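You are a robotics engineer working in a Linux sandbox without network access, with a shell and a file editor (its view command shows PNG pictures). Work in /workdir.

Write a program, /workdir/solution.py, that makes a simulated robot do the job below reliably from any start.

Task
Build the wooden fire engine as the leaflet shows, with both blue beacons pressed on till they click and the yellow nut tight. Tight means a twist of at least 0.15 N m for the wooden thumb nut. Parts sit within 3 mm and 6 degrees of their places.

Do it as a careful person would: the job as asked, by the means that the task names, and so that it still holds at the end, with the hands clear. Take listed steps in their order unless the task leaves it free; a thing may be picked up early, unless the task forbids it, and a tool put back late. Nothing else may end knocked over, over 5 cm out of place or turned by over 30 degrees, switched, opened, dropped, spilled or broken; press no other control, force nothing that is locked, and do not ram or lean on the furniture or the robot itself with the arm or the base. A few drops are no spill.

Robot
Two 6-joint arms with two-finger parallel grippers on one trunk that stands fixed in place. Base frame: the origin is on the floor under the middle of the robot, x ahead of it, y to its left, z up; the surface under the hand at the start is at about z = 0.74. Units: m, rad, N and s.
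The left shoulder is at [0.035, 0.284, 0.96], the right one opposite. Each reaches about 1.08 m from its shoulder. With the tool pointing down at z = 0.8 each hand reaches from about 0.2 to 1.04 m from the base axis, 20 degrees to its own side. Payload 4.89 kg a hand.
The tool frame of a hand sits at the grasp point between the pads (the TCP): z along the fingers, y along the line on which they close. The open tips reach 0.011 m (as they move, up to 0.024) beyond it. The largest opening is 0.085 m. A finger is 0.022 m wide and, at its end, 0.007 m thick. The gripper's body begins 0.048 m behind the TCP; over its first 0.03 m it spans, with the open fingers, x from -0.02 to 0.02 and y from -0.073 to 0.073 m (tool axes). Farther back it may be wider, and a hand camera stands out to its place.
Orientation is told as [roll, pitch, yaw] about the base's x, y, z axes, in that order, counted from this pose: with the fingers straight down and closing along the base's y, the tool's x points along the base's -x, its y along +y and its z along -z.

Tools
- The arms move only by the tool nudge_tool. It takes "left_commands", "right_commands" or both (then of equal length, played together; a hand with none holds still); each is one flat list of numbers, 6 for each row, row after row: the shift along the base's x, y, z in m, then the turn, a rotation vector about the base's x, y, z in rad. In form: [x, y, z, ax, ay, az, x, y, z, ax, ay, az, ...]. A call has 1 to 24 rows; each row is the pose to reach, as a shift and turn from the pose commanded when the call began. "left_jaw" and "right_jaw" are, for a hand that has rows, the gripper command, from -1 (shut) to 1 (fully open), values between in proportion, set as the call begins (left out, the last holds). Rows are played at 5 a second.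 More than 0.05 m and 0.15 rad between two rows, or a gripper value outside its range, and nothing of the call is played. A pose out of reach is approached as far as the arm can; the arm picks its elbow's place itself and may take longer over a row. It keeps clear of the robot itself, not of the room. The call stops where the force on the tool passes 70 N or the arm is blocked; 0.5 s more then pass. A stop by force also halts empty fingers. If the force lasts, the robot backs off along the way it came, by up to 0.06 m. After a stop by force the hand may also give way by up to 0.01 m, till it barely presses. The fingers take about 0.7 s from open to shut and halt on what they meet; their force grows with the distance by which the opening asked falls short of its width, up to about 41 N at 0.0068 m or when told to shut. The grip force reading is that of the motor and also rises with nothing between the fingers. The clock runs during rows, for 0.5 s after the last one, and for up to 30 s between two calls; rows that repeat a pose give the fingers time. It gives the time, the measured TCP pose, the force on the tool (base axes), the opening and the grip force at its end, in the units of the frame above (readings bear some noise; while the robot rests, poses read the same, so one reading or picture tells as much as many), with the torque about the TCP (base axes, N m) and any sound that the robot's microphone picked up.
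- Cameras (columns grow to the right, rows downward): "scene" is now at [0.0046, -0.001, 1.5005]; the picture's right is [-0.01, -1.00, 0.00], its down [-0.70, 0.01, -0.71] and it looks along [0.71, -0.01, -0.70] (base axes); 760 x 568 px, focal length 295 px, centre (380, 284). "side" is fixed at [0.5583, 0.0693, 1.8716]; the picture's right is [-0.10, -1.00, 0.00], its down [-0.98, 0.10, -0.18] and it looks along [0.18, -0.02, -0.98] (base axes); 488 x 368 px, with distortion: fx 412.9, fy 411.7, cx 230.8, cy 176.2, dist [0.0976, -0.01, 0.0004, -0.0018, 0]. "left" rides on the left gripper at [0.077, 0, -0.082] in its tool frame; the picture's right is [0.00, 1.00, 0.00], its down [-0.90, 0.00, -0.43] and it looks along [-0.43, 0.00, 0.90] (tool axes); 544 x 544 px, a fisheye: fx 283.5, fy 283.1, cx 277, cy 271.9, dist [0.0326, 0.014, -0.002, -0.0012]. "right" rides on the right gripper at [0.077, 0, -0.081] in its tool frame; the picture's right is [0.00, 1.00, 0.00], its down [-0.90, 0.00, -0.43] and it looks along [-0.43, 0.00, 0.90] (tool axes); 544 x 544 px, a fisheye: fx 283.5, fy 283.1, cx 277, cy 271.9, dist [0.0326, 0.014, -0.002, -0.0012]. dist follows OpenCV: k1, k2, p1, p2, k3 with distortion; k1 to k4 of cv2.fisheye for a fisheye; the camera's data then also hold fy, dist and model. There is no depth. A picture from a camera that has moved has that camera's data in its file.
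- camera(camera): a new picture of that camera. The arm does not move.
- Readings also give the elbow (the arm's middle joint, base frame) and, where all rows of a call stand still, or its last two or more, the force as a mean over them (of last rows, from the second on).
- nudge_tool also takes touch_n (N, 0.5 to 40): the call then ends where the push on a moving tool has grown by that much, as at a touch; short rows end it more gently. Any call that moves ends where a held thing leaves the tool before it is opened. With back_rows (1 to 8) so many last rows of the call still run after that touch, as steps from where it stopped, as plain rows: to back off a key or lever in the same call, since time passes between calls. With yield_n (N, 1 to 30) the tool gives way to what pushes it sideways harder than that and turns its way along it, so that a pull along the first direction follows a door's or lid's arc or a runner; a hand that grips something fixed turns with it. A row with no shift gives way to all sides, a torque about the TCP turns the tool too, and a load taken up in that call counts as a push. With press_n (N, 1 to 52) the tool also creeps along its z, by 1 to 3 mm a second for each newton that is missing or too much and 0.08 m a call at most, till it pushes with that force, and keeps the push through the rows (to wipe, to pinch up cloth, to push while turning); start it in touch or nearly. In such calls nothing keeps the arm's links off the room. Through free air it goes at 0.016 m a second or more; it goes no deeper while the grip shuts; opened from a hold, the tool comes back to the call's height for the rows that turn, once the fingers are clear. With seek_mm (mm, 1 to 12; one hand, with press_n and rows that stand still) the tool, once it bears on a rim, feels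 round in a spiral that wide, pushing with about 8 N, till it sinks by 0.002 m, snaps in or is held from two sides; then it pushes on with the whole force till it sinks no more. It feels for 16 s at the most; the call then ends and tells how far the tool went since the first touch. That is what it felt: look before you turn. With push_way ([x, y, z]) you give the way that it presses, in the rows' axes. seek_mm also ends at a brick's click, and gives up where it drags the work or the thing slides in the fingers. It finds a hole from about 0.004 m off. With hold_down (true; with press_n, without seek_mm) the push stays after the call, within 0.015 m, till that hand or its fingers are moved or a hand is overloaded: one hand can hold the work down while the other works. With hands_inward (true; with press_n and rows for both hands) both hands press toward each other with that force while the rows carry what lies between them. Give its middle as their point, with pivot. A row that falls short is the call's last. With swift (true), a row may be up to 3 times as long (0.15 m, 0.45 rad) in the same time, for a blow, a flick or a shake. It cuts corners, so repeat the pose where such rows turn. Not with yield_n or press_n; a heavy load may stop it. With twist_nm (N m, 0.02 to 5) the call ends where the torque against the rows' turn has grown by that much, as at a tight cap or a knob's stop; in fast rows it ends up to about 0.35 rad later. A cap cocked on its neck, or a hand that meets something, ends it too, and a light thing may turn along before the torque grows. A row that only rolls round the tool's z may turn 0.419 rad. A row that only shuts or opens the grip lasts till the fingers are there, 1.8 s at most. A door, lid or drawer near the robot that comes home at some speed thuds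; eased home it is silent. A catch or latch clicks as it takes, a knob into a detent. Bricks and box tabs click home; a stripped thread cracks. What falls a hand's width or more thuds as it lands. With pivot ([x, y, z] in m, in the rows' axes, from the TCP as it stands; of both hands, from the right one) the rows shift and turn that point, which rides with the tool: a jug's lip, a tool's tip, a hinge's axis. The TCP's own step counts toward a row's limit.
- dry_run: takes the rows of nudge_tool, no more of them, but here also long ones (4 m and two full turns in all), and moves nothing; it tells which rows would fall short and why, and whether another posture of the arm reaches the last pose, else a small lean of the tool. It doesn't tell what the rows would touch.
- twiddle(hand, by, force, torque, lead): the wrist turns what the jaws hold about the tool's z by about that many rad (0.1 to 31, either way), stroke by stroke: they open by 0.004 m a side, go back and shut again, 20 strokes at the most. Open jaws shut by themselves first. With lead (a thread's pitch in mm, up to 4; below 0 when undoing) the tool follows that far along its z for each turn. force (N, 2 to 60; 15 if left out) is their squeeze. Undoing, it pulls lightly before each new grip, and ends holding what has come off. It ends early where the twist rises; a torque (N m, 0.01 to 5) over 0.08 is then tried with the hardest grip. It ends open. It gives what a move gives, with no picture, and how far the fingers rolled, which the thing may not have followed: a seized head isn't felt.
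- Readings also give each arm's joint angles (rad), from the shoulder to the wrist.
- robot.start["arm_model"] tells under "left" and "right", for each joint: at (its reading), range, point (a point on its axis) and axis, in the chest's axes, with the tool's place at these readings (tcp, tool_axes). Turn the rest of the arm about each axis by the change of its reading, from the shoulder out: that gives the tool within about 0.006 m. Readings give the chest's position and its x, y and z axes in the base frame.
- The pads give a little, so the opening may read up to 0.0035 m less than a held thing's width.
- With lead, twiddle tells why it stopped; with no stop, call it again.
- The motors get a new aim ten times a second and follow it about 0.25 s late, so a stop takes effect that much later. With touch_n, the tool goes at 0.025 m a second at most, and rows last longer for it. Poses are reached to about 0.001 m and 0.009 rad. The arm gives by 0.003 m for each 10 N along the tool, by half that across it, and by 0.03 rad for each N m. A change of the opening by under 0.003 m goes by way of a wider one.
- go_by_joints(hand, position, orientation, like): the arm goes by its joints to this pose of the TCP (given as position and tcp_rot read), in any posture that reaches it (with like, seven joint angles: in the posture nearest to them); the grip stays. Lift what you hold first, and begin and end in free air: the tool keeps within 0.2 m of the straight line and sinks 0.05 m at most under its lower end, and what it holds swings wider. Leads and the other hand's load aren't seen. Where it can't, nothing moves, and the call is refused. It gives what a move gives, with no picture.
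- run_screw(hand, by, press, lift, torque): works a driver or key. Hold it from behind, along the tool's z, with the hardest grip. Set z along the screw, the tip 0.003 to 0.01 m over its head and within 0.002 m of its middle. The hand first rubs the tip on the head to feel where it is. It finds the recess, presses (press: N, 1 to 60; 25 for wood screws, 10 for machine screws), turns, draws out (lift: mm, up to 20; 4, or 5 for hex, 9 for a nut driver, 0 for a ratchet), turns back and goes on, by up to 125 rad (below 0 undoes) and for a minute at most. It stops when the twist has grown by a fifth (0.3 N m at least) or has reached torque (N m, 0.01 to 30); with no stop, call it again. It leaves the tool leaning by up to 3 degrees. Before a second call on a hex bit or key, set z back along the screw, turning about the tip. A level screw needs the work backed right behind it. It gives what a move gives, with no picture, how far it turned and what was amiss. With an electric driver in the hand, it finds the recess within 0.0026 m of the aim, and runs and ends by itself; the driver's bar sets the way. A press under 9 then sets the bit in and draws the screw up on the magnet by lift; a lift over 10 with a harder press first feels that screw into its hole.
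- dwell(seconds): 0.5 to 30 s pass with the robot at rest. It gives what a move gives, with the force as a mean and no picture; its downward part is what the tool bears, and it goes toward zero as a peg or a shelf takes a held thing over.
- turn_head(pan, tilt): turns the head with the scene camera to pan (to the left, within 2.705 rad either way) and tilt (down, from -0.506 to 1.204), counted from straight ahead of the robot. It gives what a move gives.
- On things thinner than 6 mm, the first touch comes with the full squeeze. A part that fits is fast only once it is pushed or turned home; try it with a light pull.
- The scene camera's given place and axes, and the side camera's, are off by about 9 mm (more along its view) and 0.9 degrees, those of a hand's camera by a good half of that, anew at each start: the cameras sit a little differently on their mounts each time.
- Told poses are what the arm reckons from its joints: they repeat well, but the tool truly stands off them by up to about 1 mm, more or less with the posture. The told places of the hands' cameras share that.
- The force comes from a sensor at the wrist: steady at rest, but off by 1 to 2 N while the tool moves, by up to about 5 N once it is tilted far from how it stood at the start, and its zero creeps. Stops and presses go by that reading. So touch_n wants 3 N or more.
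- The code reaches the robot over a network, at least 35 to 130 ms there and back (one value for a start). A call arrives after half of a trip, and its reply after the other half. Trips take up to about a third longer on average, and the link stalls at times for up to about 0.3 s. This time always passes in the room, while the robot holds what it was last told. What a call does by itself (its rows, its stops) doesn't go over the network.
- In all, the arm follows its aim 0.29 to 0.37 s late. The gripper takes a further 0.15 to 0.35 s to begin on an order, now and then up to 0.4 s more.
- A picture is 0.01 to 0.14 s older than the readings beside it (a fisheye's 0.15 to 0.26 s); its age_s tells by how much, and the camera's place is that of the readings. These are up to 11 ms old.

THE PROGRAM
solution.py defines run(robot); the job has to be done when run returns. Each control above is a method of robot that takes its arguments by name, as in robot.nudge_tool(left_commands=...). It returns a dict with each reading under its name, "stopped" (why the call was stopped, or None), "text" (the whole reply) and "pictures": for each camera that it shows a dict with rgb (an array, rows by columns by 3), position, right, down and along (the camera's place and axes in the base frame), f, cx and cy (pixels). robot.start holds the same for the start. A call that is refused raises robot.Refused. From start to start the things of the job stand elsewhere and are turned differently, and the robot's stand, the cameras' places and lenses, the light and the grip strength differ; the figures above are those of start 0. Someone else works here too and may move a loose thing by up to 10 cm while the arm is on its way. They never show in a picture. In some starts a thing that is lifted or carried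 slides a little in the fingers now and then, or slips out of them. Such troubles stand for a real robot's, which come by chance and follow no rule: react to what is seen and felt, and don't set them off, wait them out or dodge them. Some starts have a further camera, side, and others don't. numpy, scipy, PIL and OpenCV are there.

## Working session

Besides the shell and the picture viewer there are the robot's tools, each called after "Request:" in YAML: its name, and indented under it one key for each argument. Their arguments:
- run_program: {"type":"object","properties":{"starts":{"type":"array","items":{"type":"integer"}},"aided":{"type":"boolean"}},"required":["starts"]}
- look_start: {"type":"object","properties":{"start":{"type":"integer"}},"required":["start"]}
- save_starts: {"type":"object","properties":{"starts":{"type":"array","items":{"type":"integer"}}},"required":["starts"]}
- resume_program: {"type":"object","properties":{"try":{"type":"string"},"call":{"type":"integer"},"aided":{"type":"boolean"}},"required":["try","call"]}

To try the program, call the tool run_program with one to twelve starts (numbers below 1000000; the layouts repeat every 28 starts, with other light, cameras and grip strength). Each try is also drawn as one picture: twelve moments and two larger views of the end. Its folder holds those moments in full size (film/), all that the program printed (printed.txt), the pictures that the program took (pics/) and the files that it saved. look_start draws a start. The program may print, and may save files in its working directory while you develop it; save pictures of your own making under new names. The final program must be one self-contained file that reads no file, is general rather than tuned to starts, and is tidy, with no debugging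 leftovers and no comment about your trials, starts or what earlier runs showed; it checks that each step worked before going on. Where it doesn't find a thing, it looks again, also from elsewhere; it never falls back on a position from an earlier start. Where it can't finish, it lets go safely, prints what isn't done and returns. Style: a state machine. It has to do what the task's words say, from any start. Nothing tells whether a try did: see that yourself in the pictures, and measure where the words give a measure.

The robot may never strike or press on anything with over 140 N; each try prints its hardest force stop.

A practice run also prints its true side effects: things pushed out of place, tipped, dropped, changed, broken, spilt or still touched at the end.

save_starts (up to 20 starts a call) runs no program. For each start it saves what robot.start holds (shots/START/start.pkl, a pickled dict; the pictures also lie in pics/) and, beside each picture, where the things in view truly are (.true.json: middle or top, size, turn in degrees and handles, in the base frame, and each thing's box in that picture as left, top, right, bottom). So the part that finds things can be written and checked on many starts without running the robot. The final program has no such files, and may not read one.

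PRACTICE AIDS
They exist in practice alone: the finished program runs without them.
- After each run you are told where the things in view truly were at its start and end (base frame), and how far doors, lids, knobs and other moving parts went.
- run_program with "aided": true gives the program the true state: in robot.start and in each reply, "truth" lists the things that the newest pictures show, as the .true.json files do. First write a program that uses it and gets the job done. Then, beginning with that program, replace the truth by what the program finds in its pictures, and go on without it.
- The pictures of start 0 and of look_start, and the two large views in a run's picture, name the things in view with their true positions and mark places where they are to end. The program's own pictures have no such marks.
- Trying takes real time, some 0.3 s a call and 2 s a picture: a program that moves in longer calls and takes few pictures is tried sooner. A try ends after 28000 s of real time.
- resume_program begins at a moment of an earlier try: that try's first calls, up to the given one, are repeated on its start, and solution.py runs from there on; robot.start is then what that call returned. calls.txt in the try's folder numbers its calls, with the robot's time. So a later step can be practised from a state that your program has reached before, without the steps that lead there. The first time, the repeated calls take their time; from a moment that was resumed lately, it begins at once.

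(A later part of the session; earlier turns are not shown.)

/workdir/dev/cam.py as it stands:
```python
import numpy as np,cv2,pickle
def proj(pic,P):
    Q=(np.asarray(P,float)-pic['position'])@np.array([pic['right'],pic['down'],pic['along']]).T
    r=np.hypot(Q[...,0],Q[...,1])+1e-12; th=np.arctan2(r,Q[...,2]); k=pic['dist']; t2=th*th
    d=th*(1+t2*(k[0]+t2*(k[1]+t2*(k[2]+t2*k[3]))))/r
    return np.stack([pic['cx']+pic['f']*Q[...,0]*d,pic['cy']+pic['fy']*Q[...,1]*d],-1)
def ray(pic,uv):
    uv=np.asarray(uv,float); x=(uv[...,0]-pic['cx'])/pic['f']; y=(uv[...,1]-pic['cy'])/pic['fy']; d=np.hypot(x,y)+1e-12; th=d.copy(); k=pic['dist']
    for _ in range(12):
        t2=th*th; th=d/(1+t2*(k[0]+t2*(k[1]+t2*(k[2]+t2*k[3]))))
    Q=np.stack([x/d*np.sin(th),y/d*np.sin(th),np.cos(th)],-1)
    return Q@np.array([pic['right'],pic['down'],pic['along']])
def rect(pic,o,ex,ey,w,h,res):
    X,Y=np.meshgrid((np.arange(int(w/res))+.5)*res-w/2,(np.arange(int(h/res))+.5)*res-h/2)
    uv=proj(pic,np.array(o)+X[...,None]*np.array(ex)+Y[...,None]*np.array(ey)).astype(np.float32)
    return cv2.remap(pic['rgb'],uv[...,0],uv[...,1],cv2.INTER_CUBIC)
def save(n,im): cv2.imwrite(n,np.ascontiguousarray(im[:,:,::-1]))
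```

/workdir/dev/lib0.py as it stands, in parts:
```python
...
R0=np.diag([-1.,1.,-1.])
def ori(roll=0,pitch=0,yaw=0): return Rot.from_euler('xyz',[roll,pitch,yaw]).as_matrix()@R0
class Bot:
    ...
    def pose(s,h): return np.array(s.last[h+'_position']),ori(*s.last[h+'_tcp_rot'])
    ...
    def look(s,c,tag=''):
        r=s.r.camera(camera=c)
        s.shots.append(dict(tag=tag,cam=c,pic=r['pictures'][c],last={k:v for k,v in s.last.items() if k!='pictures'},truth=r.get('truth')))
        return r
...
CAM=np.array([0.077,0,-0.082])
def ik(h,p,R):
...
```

View /workdir/dev/m.png

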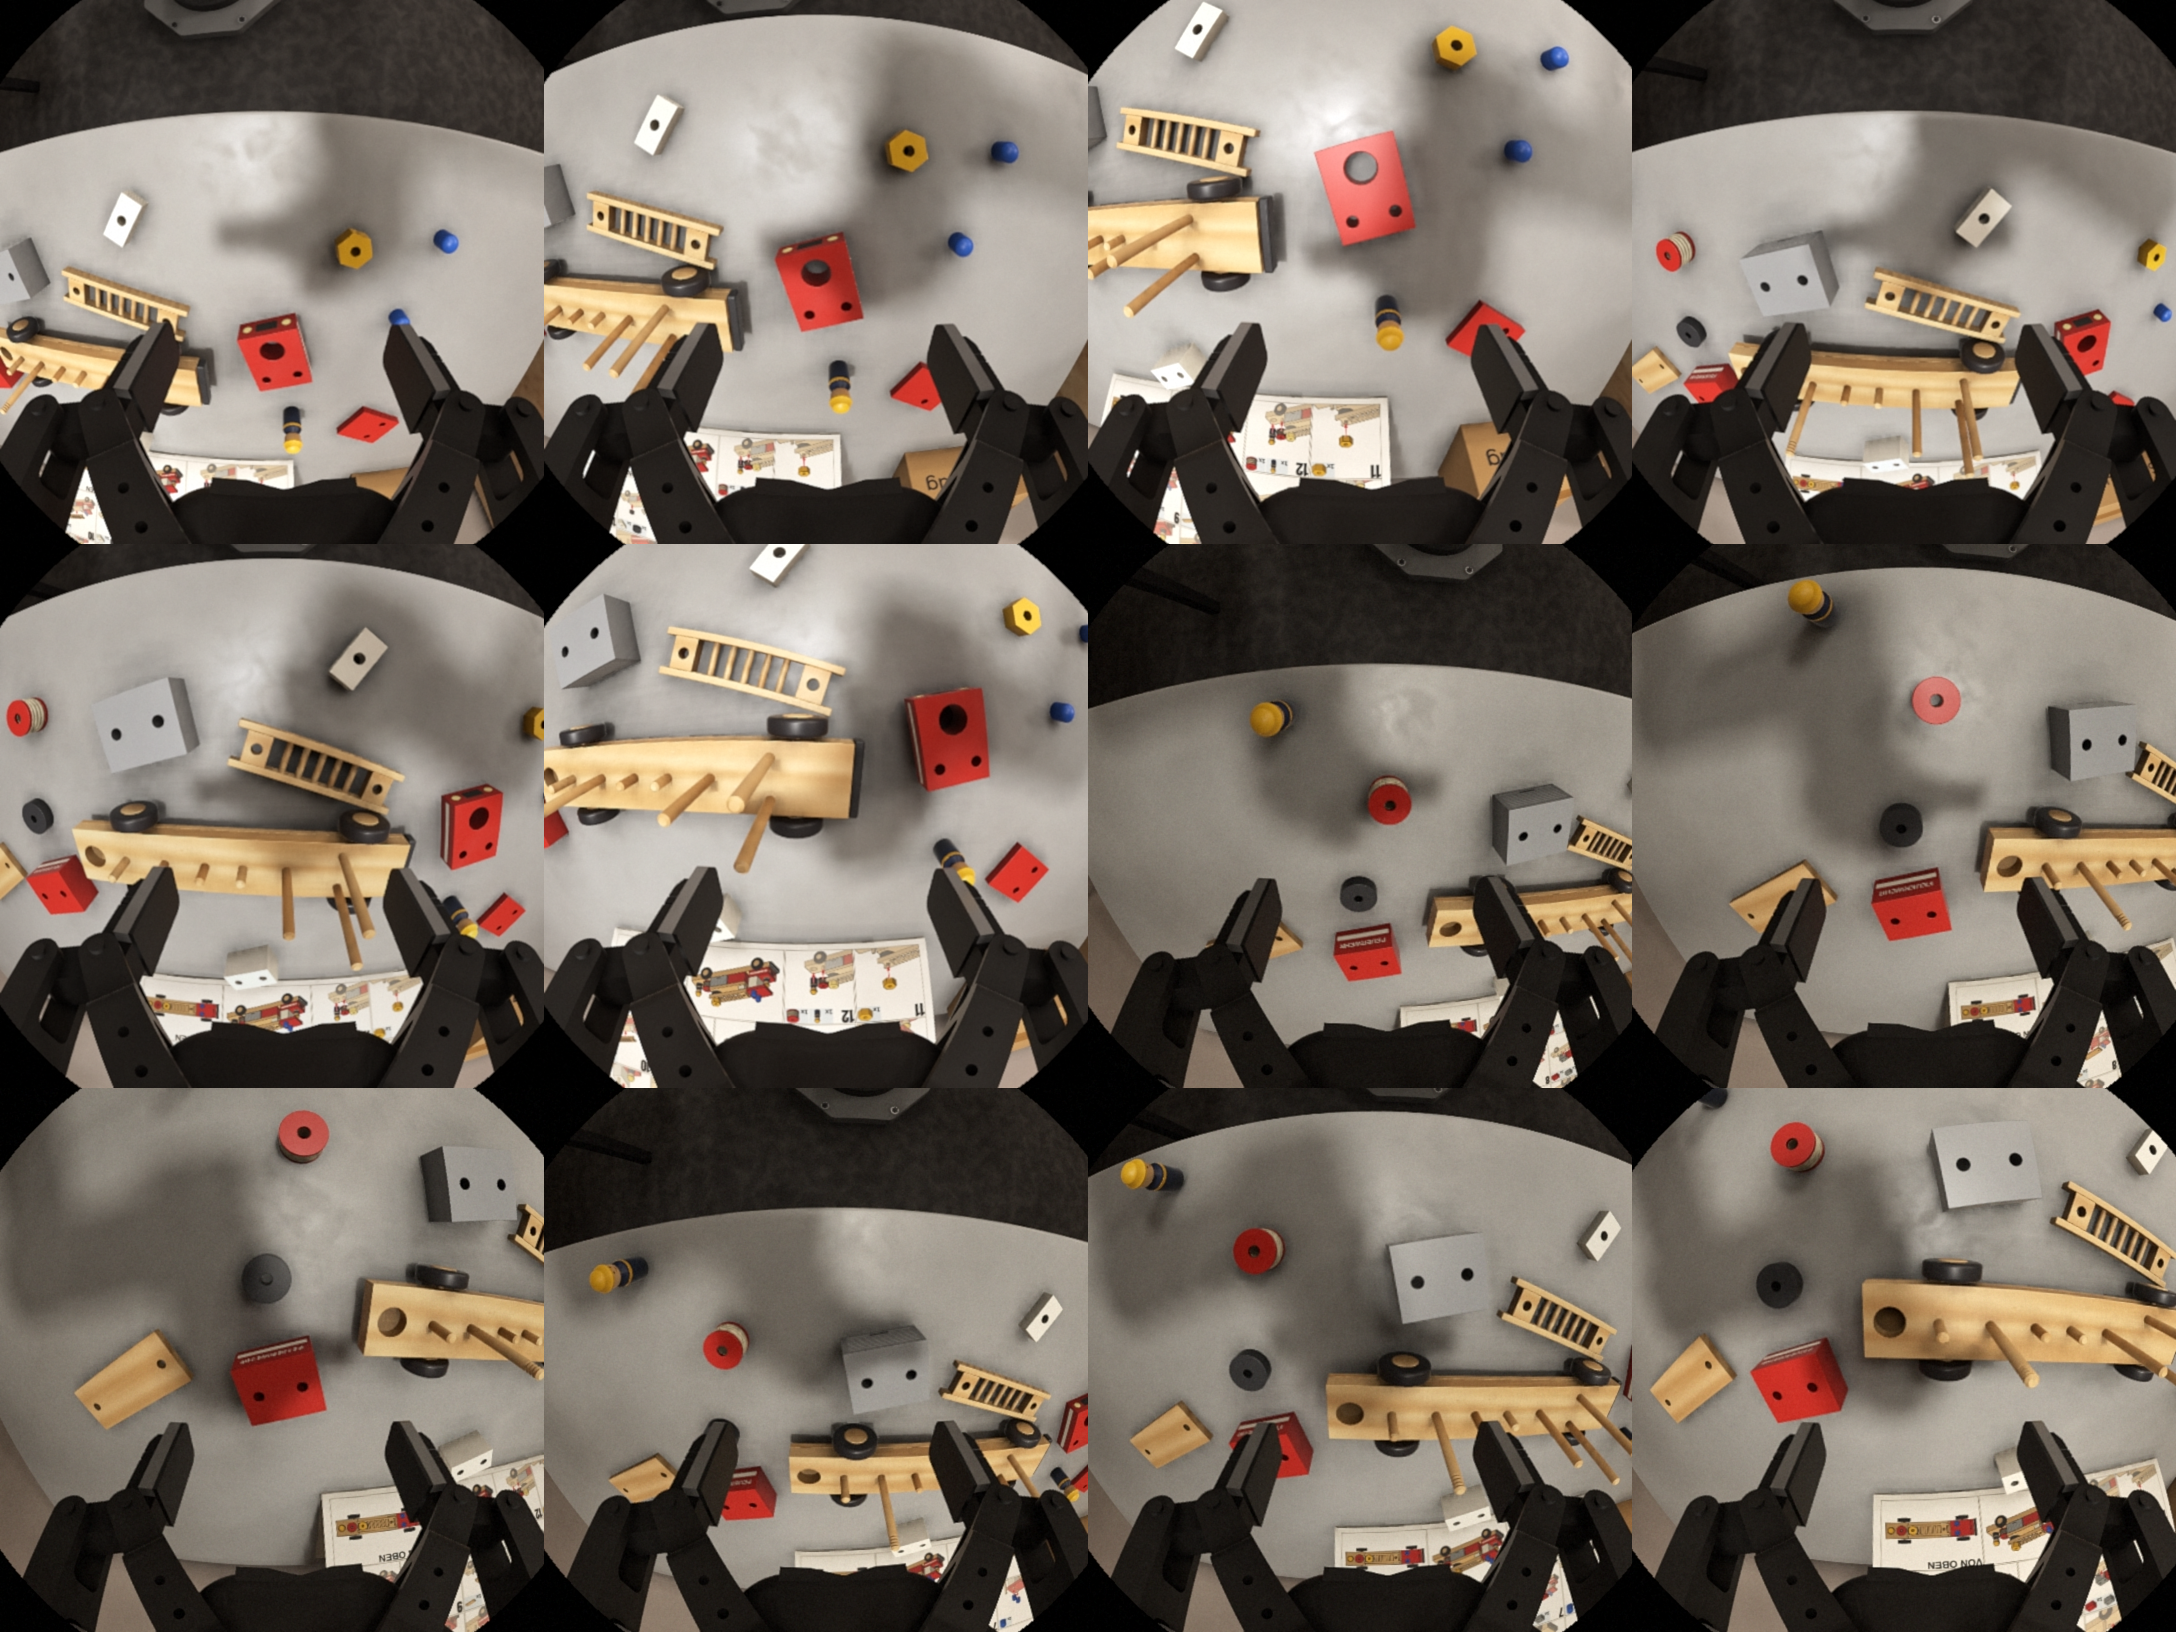

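```bash
cd /workdir; cat > dev/t.py <<'E'
from cam import *
S=pickle.load(open('runs/004_start0/shots.pkl','rb'))
T=S[-1]['truth']
def grid(im,res,w,h):
    im=im.copy()
    for k in range(-20,21):
        x=int((k*0.01+w/2)/res); y=int((k*0.01+h/2)/res)
        cv2.line(im,(x,0),(x,12 if k else 30),(0,255,0)); cv2.line(im,(0,y),(12 if k else 30,y),(0,255,0))
    return im
def view(t,w,h,z=None,res=0.00025,off=0):
    a=np.radians(t['yaw']); ex=np.array([np.cos(a),np.sin(a),0]); ey=np.array([np.sin(a),-np.cos(a),0])
    c=np.r_[t['centre'][:2],z or t['foot_top_z'][1]]+ex*off
    def sc(s):
        p=s['pic']; uv=proj(p,c); d=p['position']-c
        return (d[2]/np.linalg.norm(d)**2)*(40<uv[0]<504 and 40<uv[1]<310)
    s=max(S,key=sc)
    return grid(rect(s['pic'],c,ex,ey,w,h,res),res,w,h)
N={t['name']:t for t in T}
r1=np.hstack([view(N[n],0.1,0.08) for n in('cab block','cab wall','cab roof','water tank block')])
r2=np.hstack([view(N['locker block'],0.1,0.08)]+[view(N[n],0.06,0.08) for n in('ladder rest','turntable ring','hose reel','blue beacon','wooden thumb nut')])
r3=np.hstack([view(N[n],0.2,0.08) for n in('deck board','toy ladder')])
r4=np.hstack([view(N['fire engine chassis'],0.2,0.12,z=0.776,off=o) for o in(-0.1,0.1)])
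save('dev/m.png',np.vstack([r1,r2,r3,r4]))
E
python3 dev/t.py
```

```text
(no output)
```

View /workdir/dev/m.png

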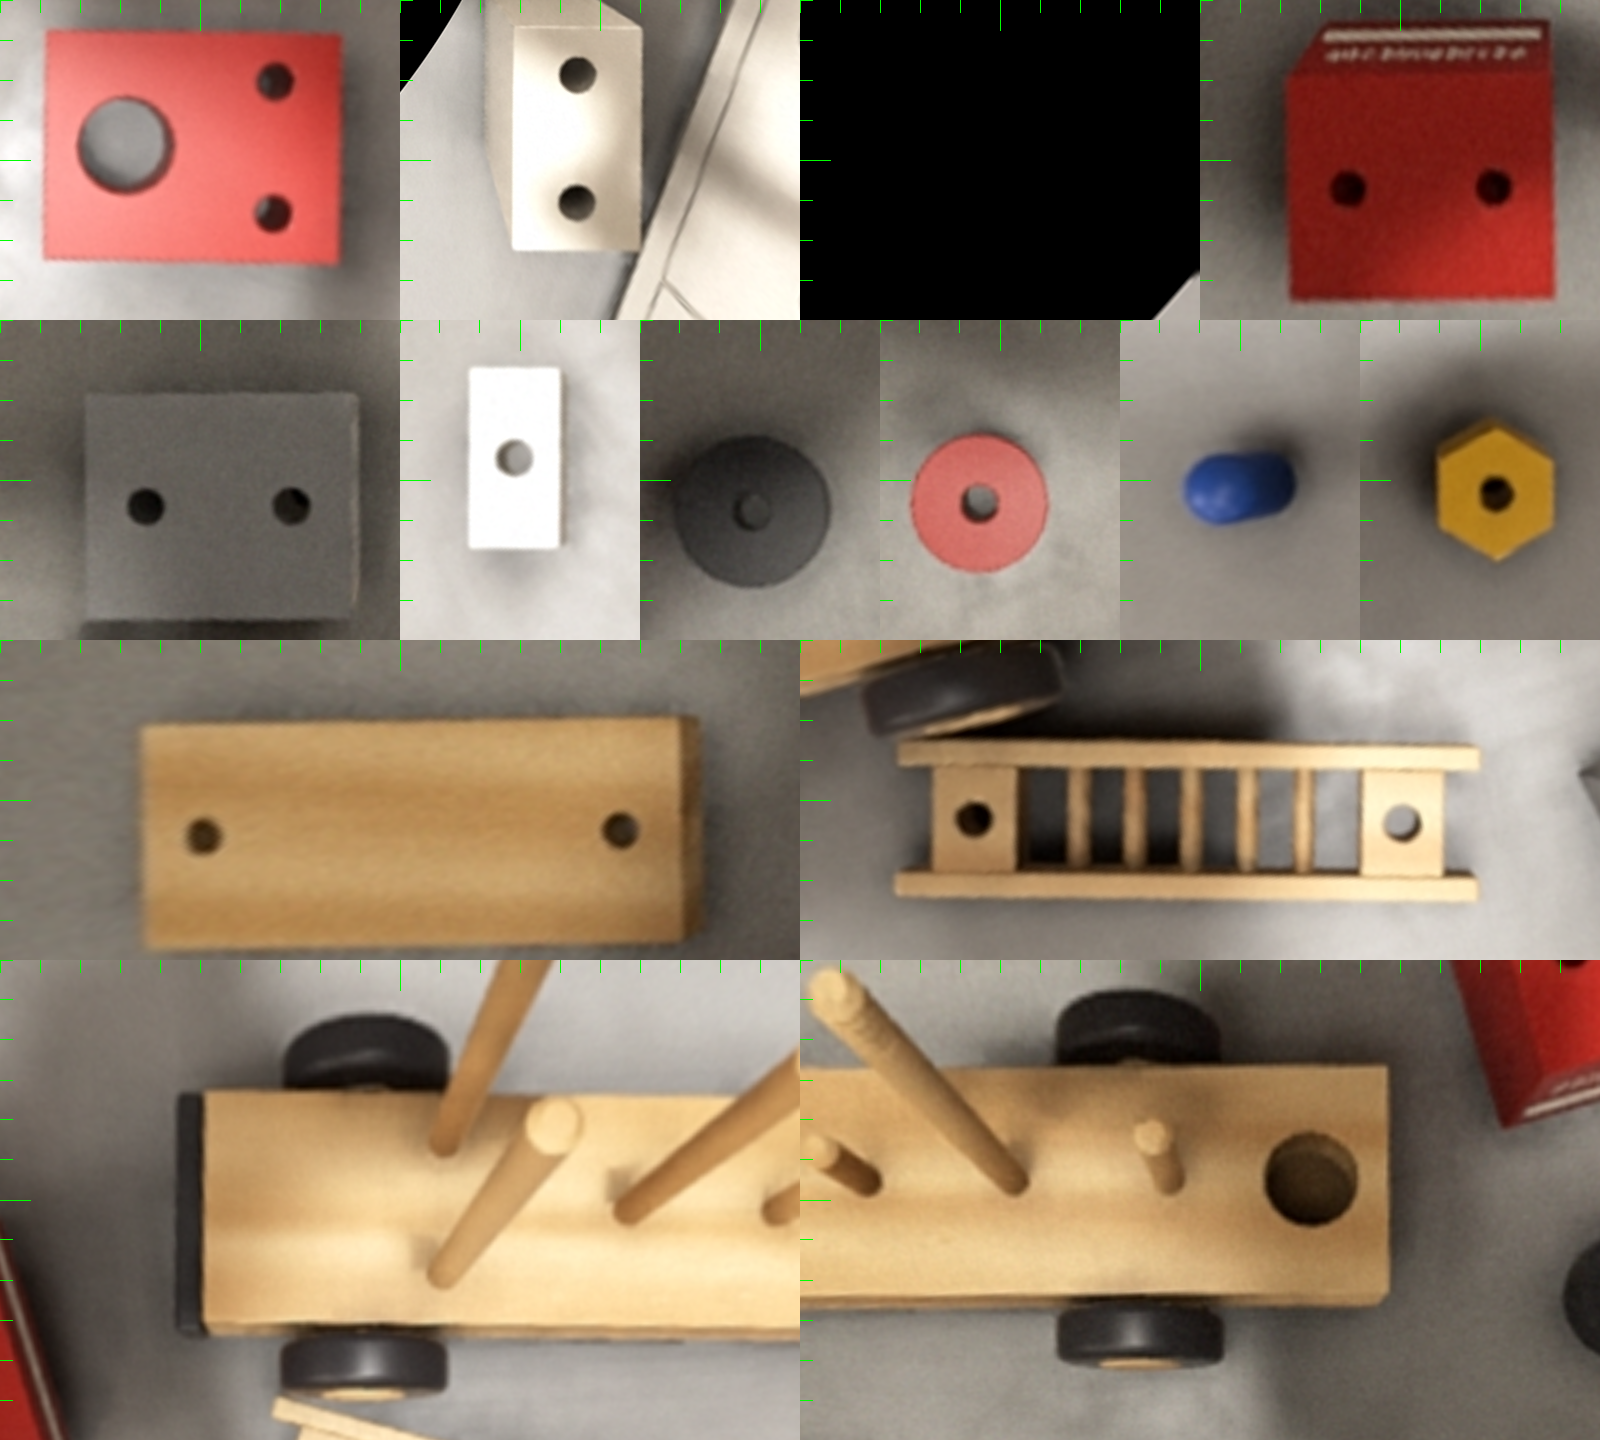

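```bash
cd /workdir; cat >> dev/lib0.py <<'E'
def compose(tilt,yaw): return Rot.from_rotvec([tilt[0],tilt[1],0]).as_matrix()@ori(0,0,yaw)
def split(h,p,R):
    z=R[:,2]; ax=np.cross([0,0,-1.],z); s=np.linalg.norm(ax)
    tilt=ax/(s+1e-12)*np.arctan2(s,-z[2])
    M=Rot.from_rotvec(-tilt).as_matrix()@R@R0.T; yaw=np.arctan2(M[1,0],M[0,0])
    k=ik(h,p,R); near=(k['q6']-k['q1'])*(1 if h=='left' else -1)
    return tilt[:2],yaw+2*np.pi*np.round((near-yaw)/(2*np.pi))
def go(s,h,p,R=None,jaw=None,step=0.045,hold=2,verbose=False,**kw):
    p=np.array(p,float)
    while True:
        p0,Ra=s.pose(h); R=Ra if R is None else R
        t0,y0=split(h,p0,Ra); t1,y1=split(h,p,R)
        n=max(1,int(np.ceil(max(np.linalg.norm(p-p0)/step,(np.hypot(np.linalg.norm(t1-t0),y1-y0))/0.125))))
        k=min(n,22-hold); rows=[]
        for i in range(k):
            f=(i+1)/n
            rows.append(np.r_[(p-p0)*f,Rot.from_matrix(compose(t0+(t1-t0)*f,y0+(y1-y0)*f)@Ra.T).as_rotvec()])
        if k==n: rows+=[rows[-1]]*hold
        a={h+'_commands':[float(x) for x in np.ravel(rows)]}
        if jaw is not None: a[h+'_jaw']=float(jaw)
        L=s.last=s.r.nudge_tool(**a,**kw)
        if k==n or L['stopped']: break
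    if verbose or L['stopped']: print('%.1f'%L['clock'],h,'err',np.round((np.array(L[h+'_position'])-p)*1000,1),np.round(Rot.from_matrix(s.pose(h)[1]@R.T).as_rotvec()*1000),'F',L[h+'_contact_force'],'T',L[h+'_ft_torque'],'w',L[h+'_width'],L[h+'_gripper_force'],L['stopped'])
    return L
Bot.go=go
E
cat > dev/e2.py <<'E'
def run(robot):
    b=Bot(robot); t=time.time()
    b.go('left',[0.65,0.12,1.0],ori())
    R=compose([1.05,0],np.pi/2)
    b.go('right',np.array([0.65,-0.16,1.05])-R@CAM,R,verbose=True)
    for yaw,jaw in((0,1),(np.pi/2,1),(np.pi/2,0.5),(np.pi/2,0),(np.pi/2,-0.5),(np.pi/2,-1),(-np.pi/2,1)):
        b.go('left',[0.65,0.12,1.0],ori(0,0,yaw),jaw=jaw,hold=5,verbose=True); b.look('right','grip'); b.look('left','own')
    b.go('right',[0.6,-0.35,1.05],ori())
    b.go('left',[0.85,0.1,0.92],ori(0,0,1.57),verbose=True)
    def raw(d,hold=1,**kw):
        p0,Ra=b.pose('left'); c=b.last['clock']
        b.last=robot.nudge_tool(left_commands=[float(x)/1000 for x in d]*(1+hold),**kw)
        p1,Rb=b.pose('left'); print(d,np.round((p1-p0)*1000,1),np.round(Rot.from_matrix(Rb@Ra.T).as_rotvec()*1000),round(b.last['clock']-c,1))
    for d in ([0,0,0,0,0,0],[.3,0,0,0,0,0],[.3,0,0,0,0,0],[.3,0,0,0,0,0],[-.3,0,0,0,0,0],[-.3,0,0,0,0,0],[-1,0,0,0,0,0],[0,.3,0,0,0,0],[0,.3,0,0,0,0],[0,.3,0,0,0,0],[0,1,0,0,0,0],[0,-1,0,0,0,0],[0,-1,0,0,0,0],[0,0,-3,0,0,0],[0,0,-10,0,0,0],[0,0,10,0,0,0],[0,0,-10,0,0,0],[0,0,0,0,0,5],[0,0,0,0,0,-5],[0,0,0,0,0,-5],[0,0,0,0,0,-10],[0,0,0,5,0,0],[0,0,0,10,0,0],[0,0,0,-10,0,0],[0,0,0,0,10,0],[0,0,0,0,-10,0]):
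        raw(d)
    raw([0,0,-20,0,0,0],touch_n=4)
    print(time.time()-t)
    b.save()
E
cat dev/lib0.py dev/e2.py > solution.py
```

```text
(no output)
```

Request:
run_program:
  starts: [3]
  aided: true

```text
start 3: the program ran to its end; ended at 70 s after 54 calls; force stops 0; side effects: none; picture: runs/005_start3/film.png
truly, at the start (base frame, m): fire engine chassis middle [0.865, -0.119, 0.808], turned -90.0 degrees; cab block middle [0.723, -0.004, 0.753], turned -75.0 degrees; cab wall middle [0.743, 0.217, 0.759], turned -165.0 degrees; cab roof middle [0.936, 0.096, 0.745], turned -121.0 degrees; firefighter figure middle [0.797, 0.005, 0.77], turned -120.0 degrees; firefighter figure middle [0.981, -0.428, 0.77], turned -130.0 degrees; water tank block middle [0.732, -0.46, 0.758], turned 140.0 degrees; locker block middle [0.815, -0.595, 0.758], turned -32.0 degrees; deck board middle [0.896, -0.317, 0.745], turned 178.0 degrees; ladder rest middle [0.779, 0.337, 0.747], turned -115.0 degrees; turntable ring middle [0.881, -0.416, 0.747], turned -151.0 degrees; toy ladder middle [0.774, -0.149, 0.746], turned 161.0 degrees; hose reel middle [0.644, -0.333, 0.753], turned 159.0 degrees; blue beacon middle [0.793, 0.261, 0.75], turned 76.0 degrees; blue beacon middle [0.69, 0.215, 0.75], turned -91.0 degrees; wooden thumb nut middle [0.63, 0.061, 0.748], turned -166.0 degrees
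truly, at the end (base frame, m): fire engine chassis middle [0.865, -0.119, 0.808], turned -90.0 degrees; cab block middle [0.723, -0.004, 0.753], turned -75.0 degrees; cab wall middle [0.743, 0.217, 0.759], turned -165.0 degrees; cab roof middle [0.936, 0.096, 0.745], turned -121.0 degrees; firefighter figure middle [0.797, 0.005, 0.77], turned -120.0 degrees; firefighter figure middle [0.981, -0.428, 0.77], turned -130.0 degrees; water tank block middle [0.732, -0.46, 0.758], turned 140.0 degrees; locker block middle [0.815, -0.595, 0.758], turned -32.0 degrees; deck board middle [0.896, -0.317, 0.745], turned 178.0 degrees; ladder rest middle [0.779, 0.337, 0.747], turned -115.0 degrees; turntable ring middle [0.881, -0.416, 0.747], turned -151.0 degrees; toy ladder middle [0.774, -0.149, 0.746], turned 161.0 degrees; hose reel middle [0.644, -0.333, 0.753], turned 159.0 degrees; blue beacon middle [0.793, 0.261, 0.75], turned 76.0 degrees; blue beacon middle [0.69, 0.215, 0.75], turned -91.0 degrees; wooden thumb nut middle [0.63, 0.061, 0.748], turned -166.0 degrees
6.0 right err [ 0.3  0.1 -0.3] [ 2. -2. -1.] F [-1.4, 0.8, 1.6] T [-0.21, -0.14, -0.14] w 0.085 0.1 None
7.9 left err [-0.1  0.1 -0.3] [0. 0. 0.] F [-0.1, 0.0, 0.3] T [0.01, -0.03, -0.02] w 0.085 0.0 None
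12.3 left err [0.  0.  0.2] [ 0.  2. -4.] F [-0.2, -0.2, 0.1] T [0.04, -0.04, -0.02] w 0.085 0.1 None
14.4 left err [ 0.1 -0.1  0.2] [-0.  2.  5.] F [0.1, 0.2, 0.1] T [-0.02, 0.01, 0.0] w 0.0644 0.1 None
16.4 left err [-0.2  0.1 -0.1] [-0. -4. -2.] F [0.2, 0.1, -0.1] T [-0.02, 0.01, 0.01] w 0.0425 0.1 None
18.5 left err [-0.2  0.1 -0.2] [-0. -4. -2.] F [0.1, 0.0, 0.2] T [-0.01, 0.01, 0.0] w 0.0211 0.0 None
20.5 left err [ 0.8 -0.1 -0.1] [ 0.  5. -2.] F [0.0, 0.0, 0.4] T [-0.01, 0.0, -0.03] w 0.0 26.4 None
28.2 left err [-0.4 -0.1 -0.2] [-1.  2.  2.] F [0.2, 0.0, 0.3] T [0.01, 0.02, -0.01] w 0.085 0.0 None
39.6 left err [ 0.2  0.2 -0.5] [-0.  3.  4.] F [-0.1, 0.2, -0.1] T [-0.01, -0.03, -0.01] w 0.085 0.1 None
[0, 0, 0, 0, 0, 0] [ 0.  -0.1  0.2] [ 0. -1. -0.] 1.1
[0.3, 0, 0, 0, 0, 0] [0. 0. 0.] [0. 0. 0.] 1.1
[0.3, 0, 0, 0, 0, 0] [0. 0. 0.] [0. 0. 0.] 1.1
[0.3, 0, 0, 0, 0, 0] [ 1.2 -0.2  0. ] [0. 0. 0.] 1.1
[-0.3, 0, 0, 0, 0, 0] [-1.2  0.2  0. ] [0. 0. 0.] 1.1
[-0.3, 0, 0, 0, 0, 0] [0. 0. 0.] [0. 0. 0.] 1.1
[-1, 0, 0, 0, 0, 0] [-0.8  0.   0.1] [0. 0. 0.] 1.1
[0, 0.3, 0, 0, 0, 0] [ 0.   0.  -0.1] [0. 0. 0.] 1.1
[0, 0.3, 0, 0, 0, 0] [0. 0. 0.] [0. 0. 0.] 1.1
[0, 0.3, 0, 0, 0, 0] [0.2 1.  0.1] [0. 0. 0.] 1.1
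[0, 1, 0, 0, 0, 0] [0. 1. 0.] [0. 0. 0.] 1.1
[0, -1, 0, 0, 0, 0] [-0.2 -1.2 -0.3] [0. 0. 0.] 1.1
[0, -1, 0, 0, 0, 0] [ 0.  -0.8  0.2] [0. 0. 0.] 1.1
[0, 0, -3, 0, 0, 0] [-0.4 -0.1 -2.5] [0. 0. 0.] 1.1
[0, 0, -10, 0, 0, 0] [  0.2   0.  -10.5] [0. 0. 0.] 1.0
[0, 0, 10, 0, 0, 0] [ 0.1  0.2 10.4] [0. 0. 0.] 1.1
[0, 0, -10, 0, 0, 0] [ -0.2  -0.2 -10.6] [0. 0. 0.] 1.1
[0, 0, 0, 0, 0, 5] [0.1 0.1 0.1] [0. 0. 0.] 1.1
[0, 0, 0, 0, 0, -5] [0. 0. 0.] [0. 0. 0.] 1.1
[0, 0, 0, 0, 0, -5] [ 0.  -0.1  0. ] [ -0.  -1. -10.] 1.1
[0, 0, 0, 0, 0, -10] [0. 0. 0.] [-0.  0. -9.] 1.1
[0, 0, 0, 5, 0, 0] [0. 0. 0.] [8. 1. 2.] 1.1
[0, 0, 0, 10, 0, 0] [ 0.  -0.2  0.1] [ 9. -2. -2.] 1.1
[0, 0, 0, -10, 0, 0] [0.  0.1 0. ] [-8.  2.  0.] 1.1
[0, 0, 0, 0, 10, 0] [0.1 0.  0.1] [1. 9. 0.] 1.1
[0, 0, 0, 0, -10, 0] [-0.1  0.  -0.1] [-1. -9. -0.] 1.1
[0, 0, -20, 0, 0, 0] [  0.2  -0.2 -20.1] [0. 0. 0.] 1.7
42.92950677871704
```

```bash
cd /workdir; cat > dev/t.py <<'E'
from cam import *
S=pickle.load(open('runs/005_start3/shots.pkl','rb'))
G=[s for s in S if s['tag']=='grip']
ims=[]
for i in (0,1,2,3,5,6):
    s=G[i]; c=np.array(s['last']['left_position'])
    im=rect(s['pic'],c+[0,0,0.07],[1,0,0],[0,0,-1],0.24,0.24,0.0005)
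    im=(255*(im/255.)**0.55).astype(np.uint8)
    for k in range(-12,13):
        cv2.line(im,(240+20*k,470-10*(k%5==0)),(240+20*k,480),(0,255,0))
    for k in range(-5,20): cv2.line(im,(0,380-20*k),(10+10*(k%5==0),380-20*k),(0,255,0))
    cv2.drawMarker(im,(240,380),(0,255,0))
    ims.append(im)
save('dev/m.png',np.vstack([np.hstack(ims[:3]),np.hstack(ims[3:])]))
E
python3 dev/t.py
```

```text
(no output)
```

View /workdir/dev/m.png

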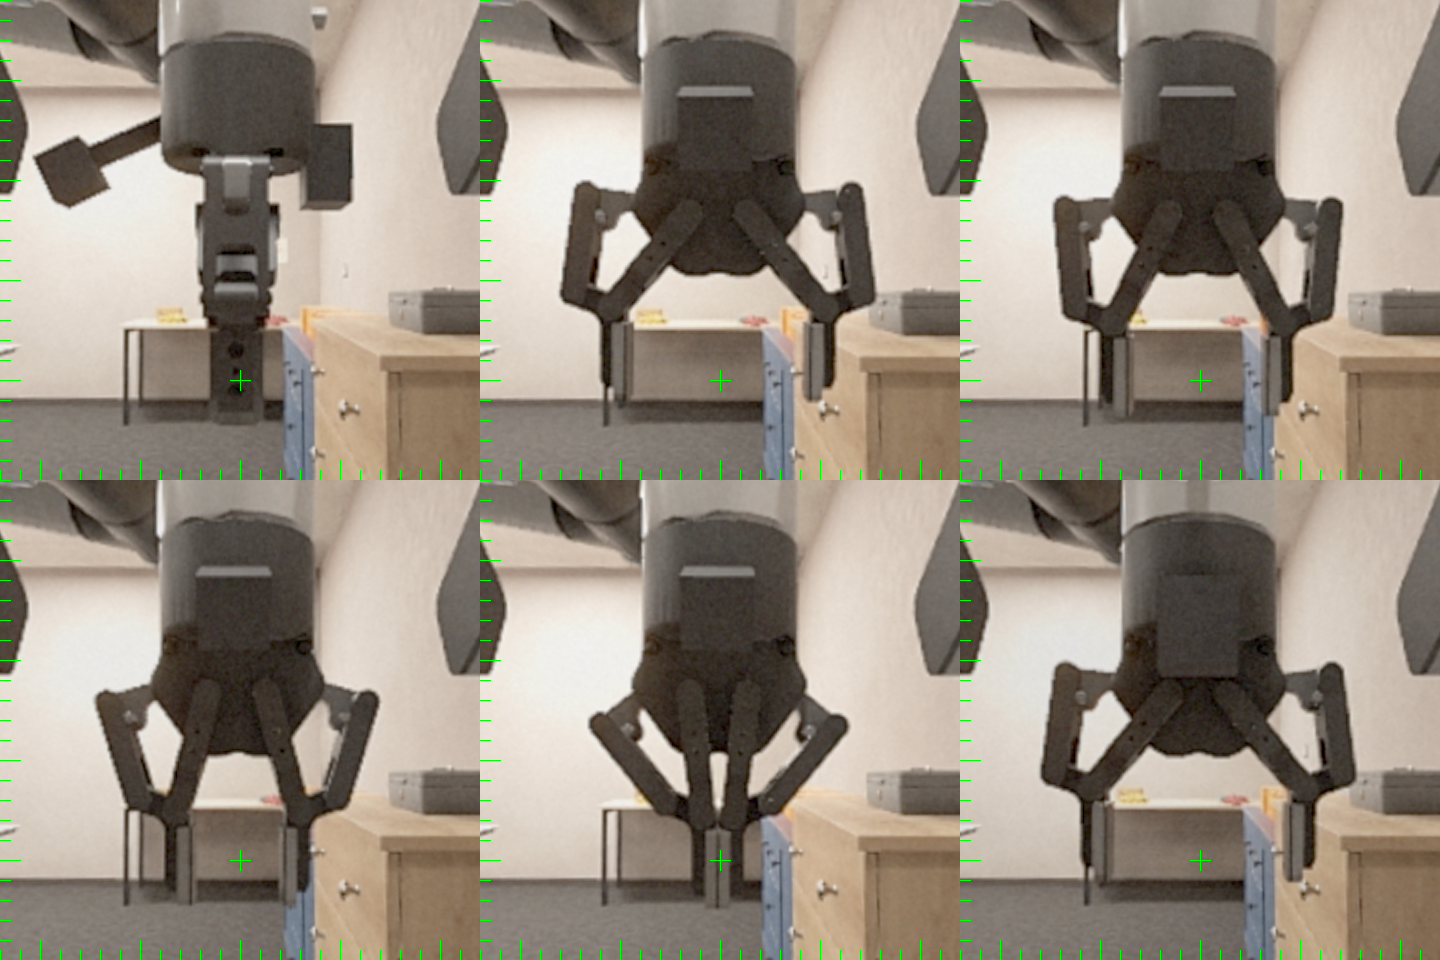

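```bash
cd /workdir
cat > dev/e3.py <<'E'
def run(robot):
    b=Bot(robot)
    ch=[t for t in robot.start['truth'] if 'chassis' in t['name']][0]; c=np.array(ch['centre'])
    b.go('right',[0.5,-0.5,1.08],ori())
    for h,sg in(('left',1),('right',-1)):
        for x,y,z,lean,yaw in((.76,.52,1,0,0),(.78,.30,.99,0,1.1),(.80,.10,1,0,-.2),(.86,.24,.99,0,-1.57),(.88,.08,1,.3,-2.9),(.93,.44,1,.2,-2.8)):
            b.go(h,[x,y*sg,z],compose([0,-lean],yaw*sg)); b.look(h,'survey')
        for dx,dy,lean,yaw in((-.01,.12,.3,-3.0),(0,.1,.3,-1.57),(-.02,.1,.2,0)):
            b.go(h,[c[0]+dx,c[1]+dy*sg,0.92],compose([-.4*lean*sg,-lean],yaw*sg)); b.look(h,'ch')
        b.go(h,[0.5,0.5*sg,1.08],ori())
    b.shots[0]['truth']=robot.start['truth']
    b.save()
E
cat dev/lib0.py dev/e3.py > solution.py
```

```text
(no output)
```

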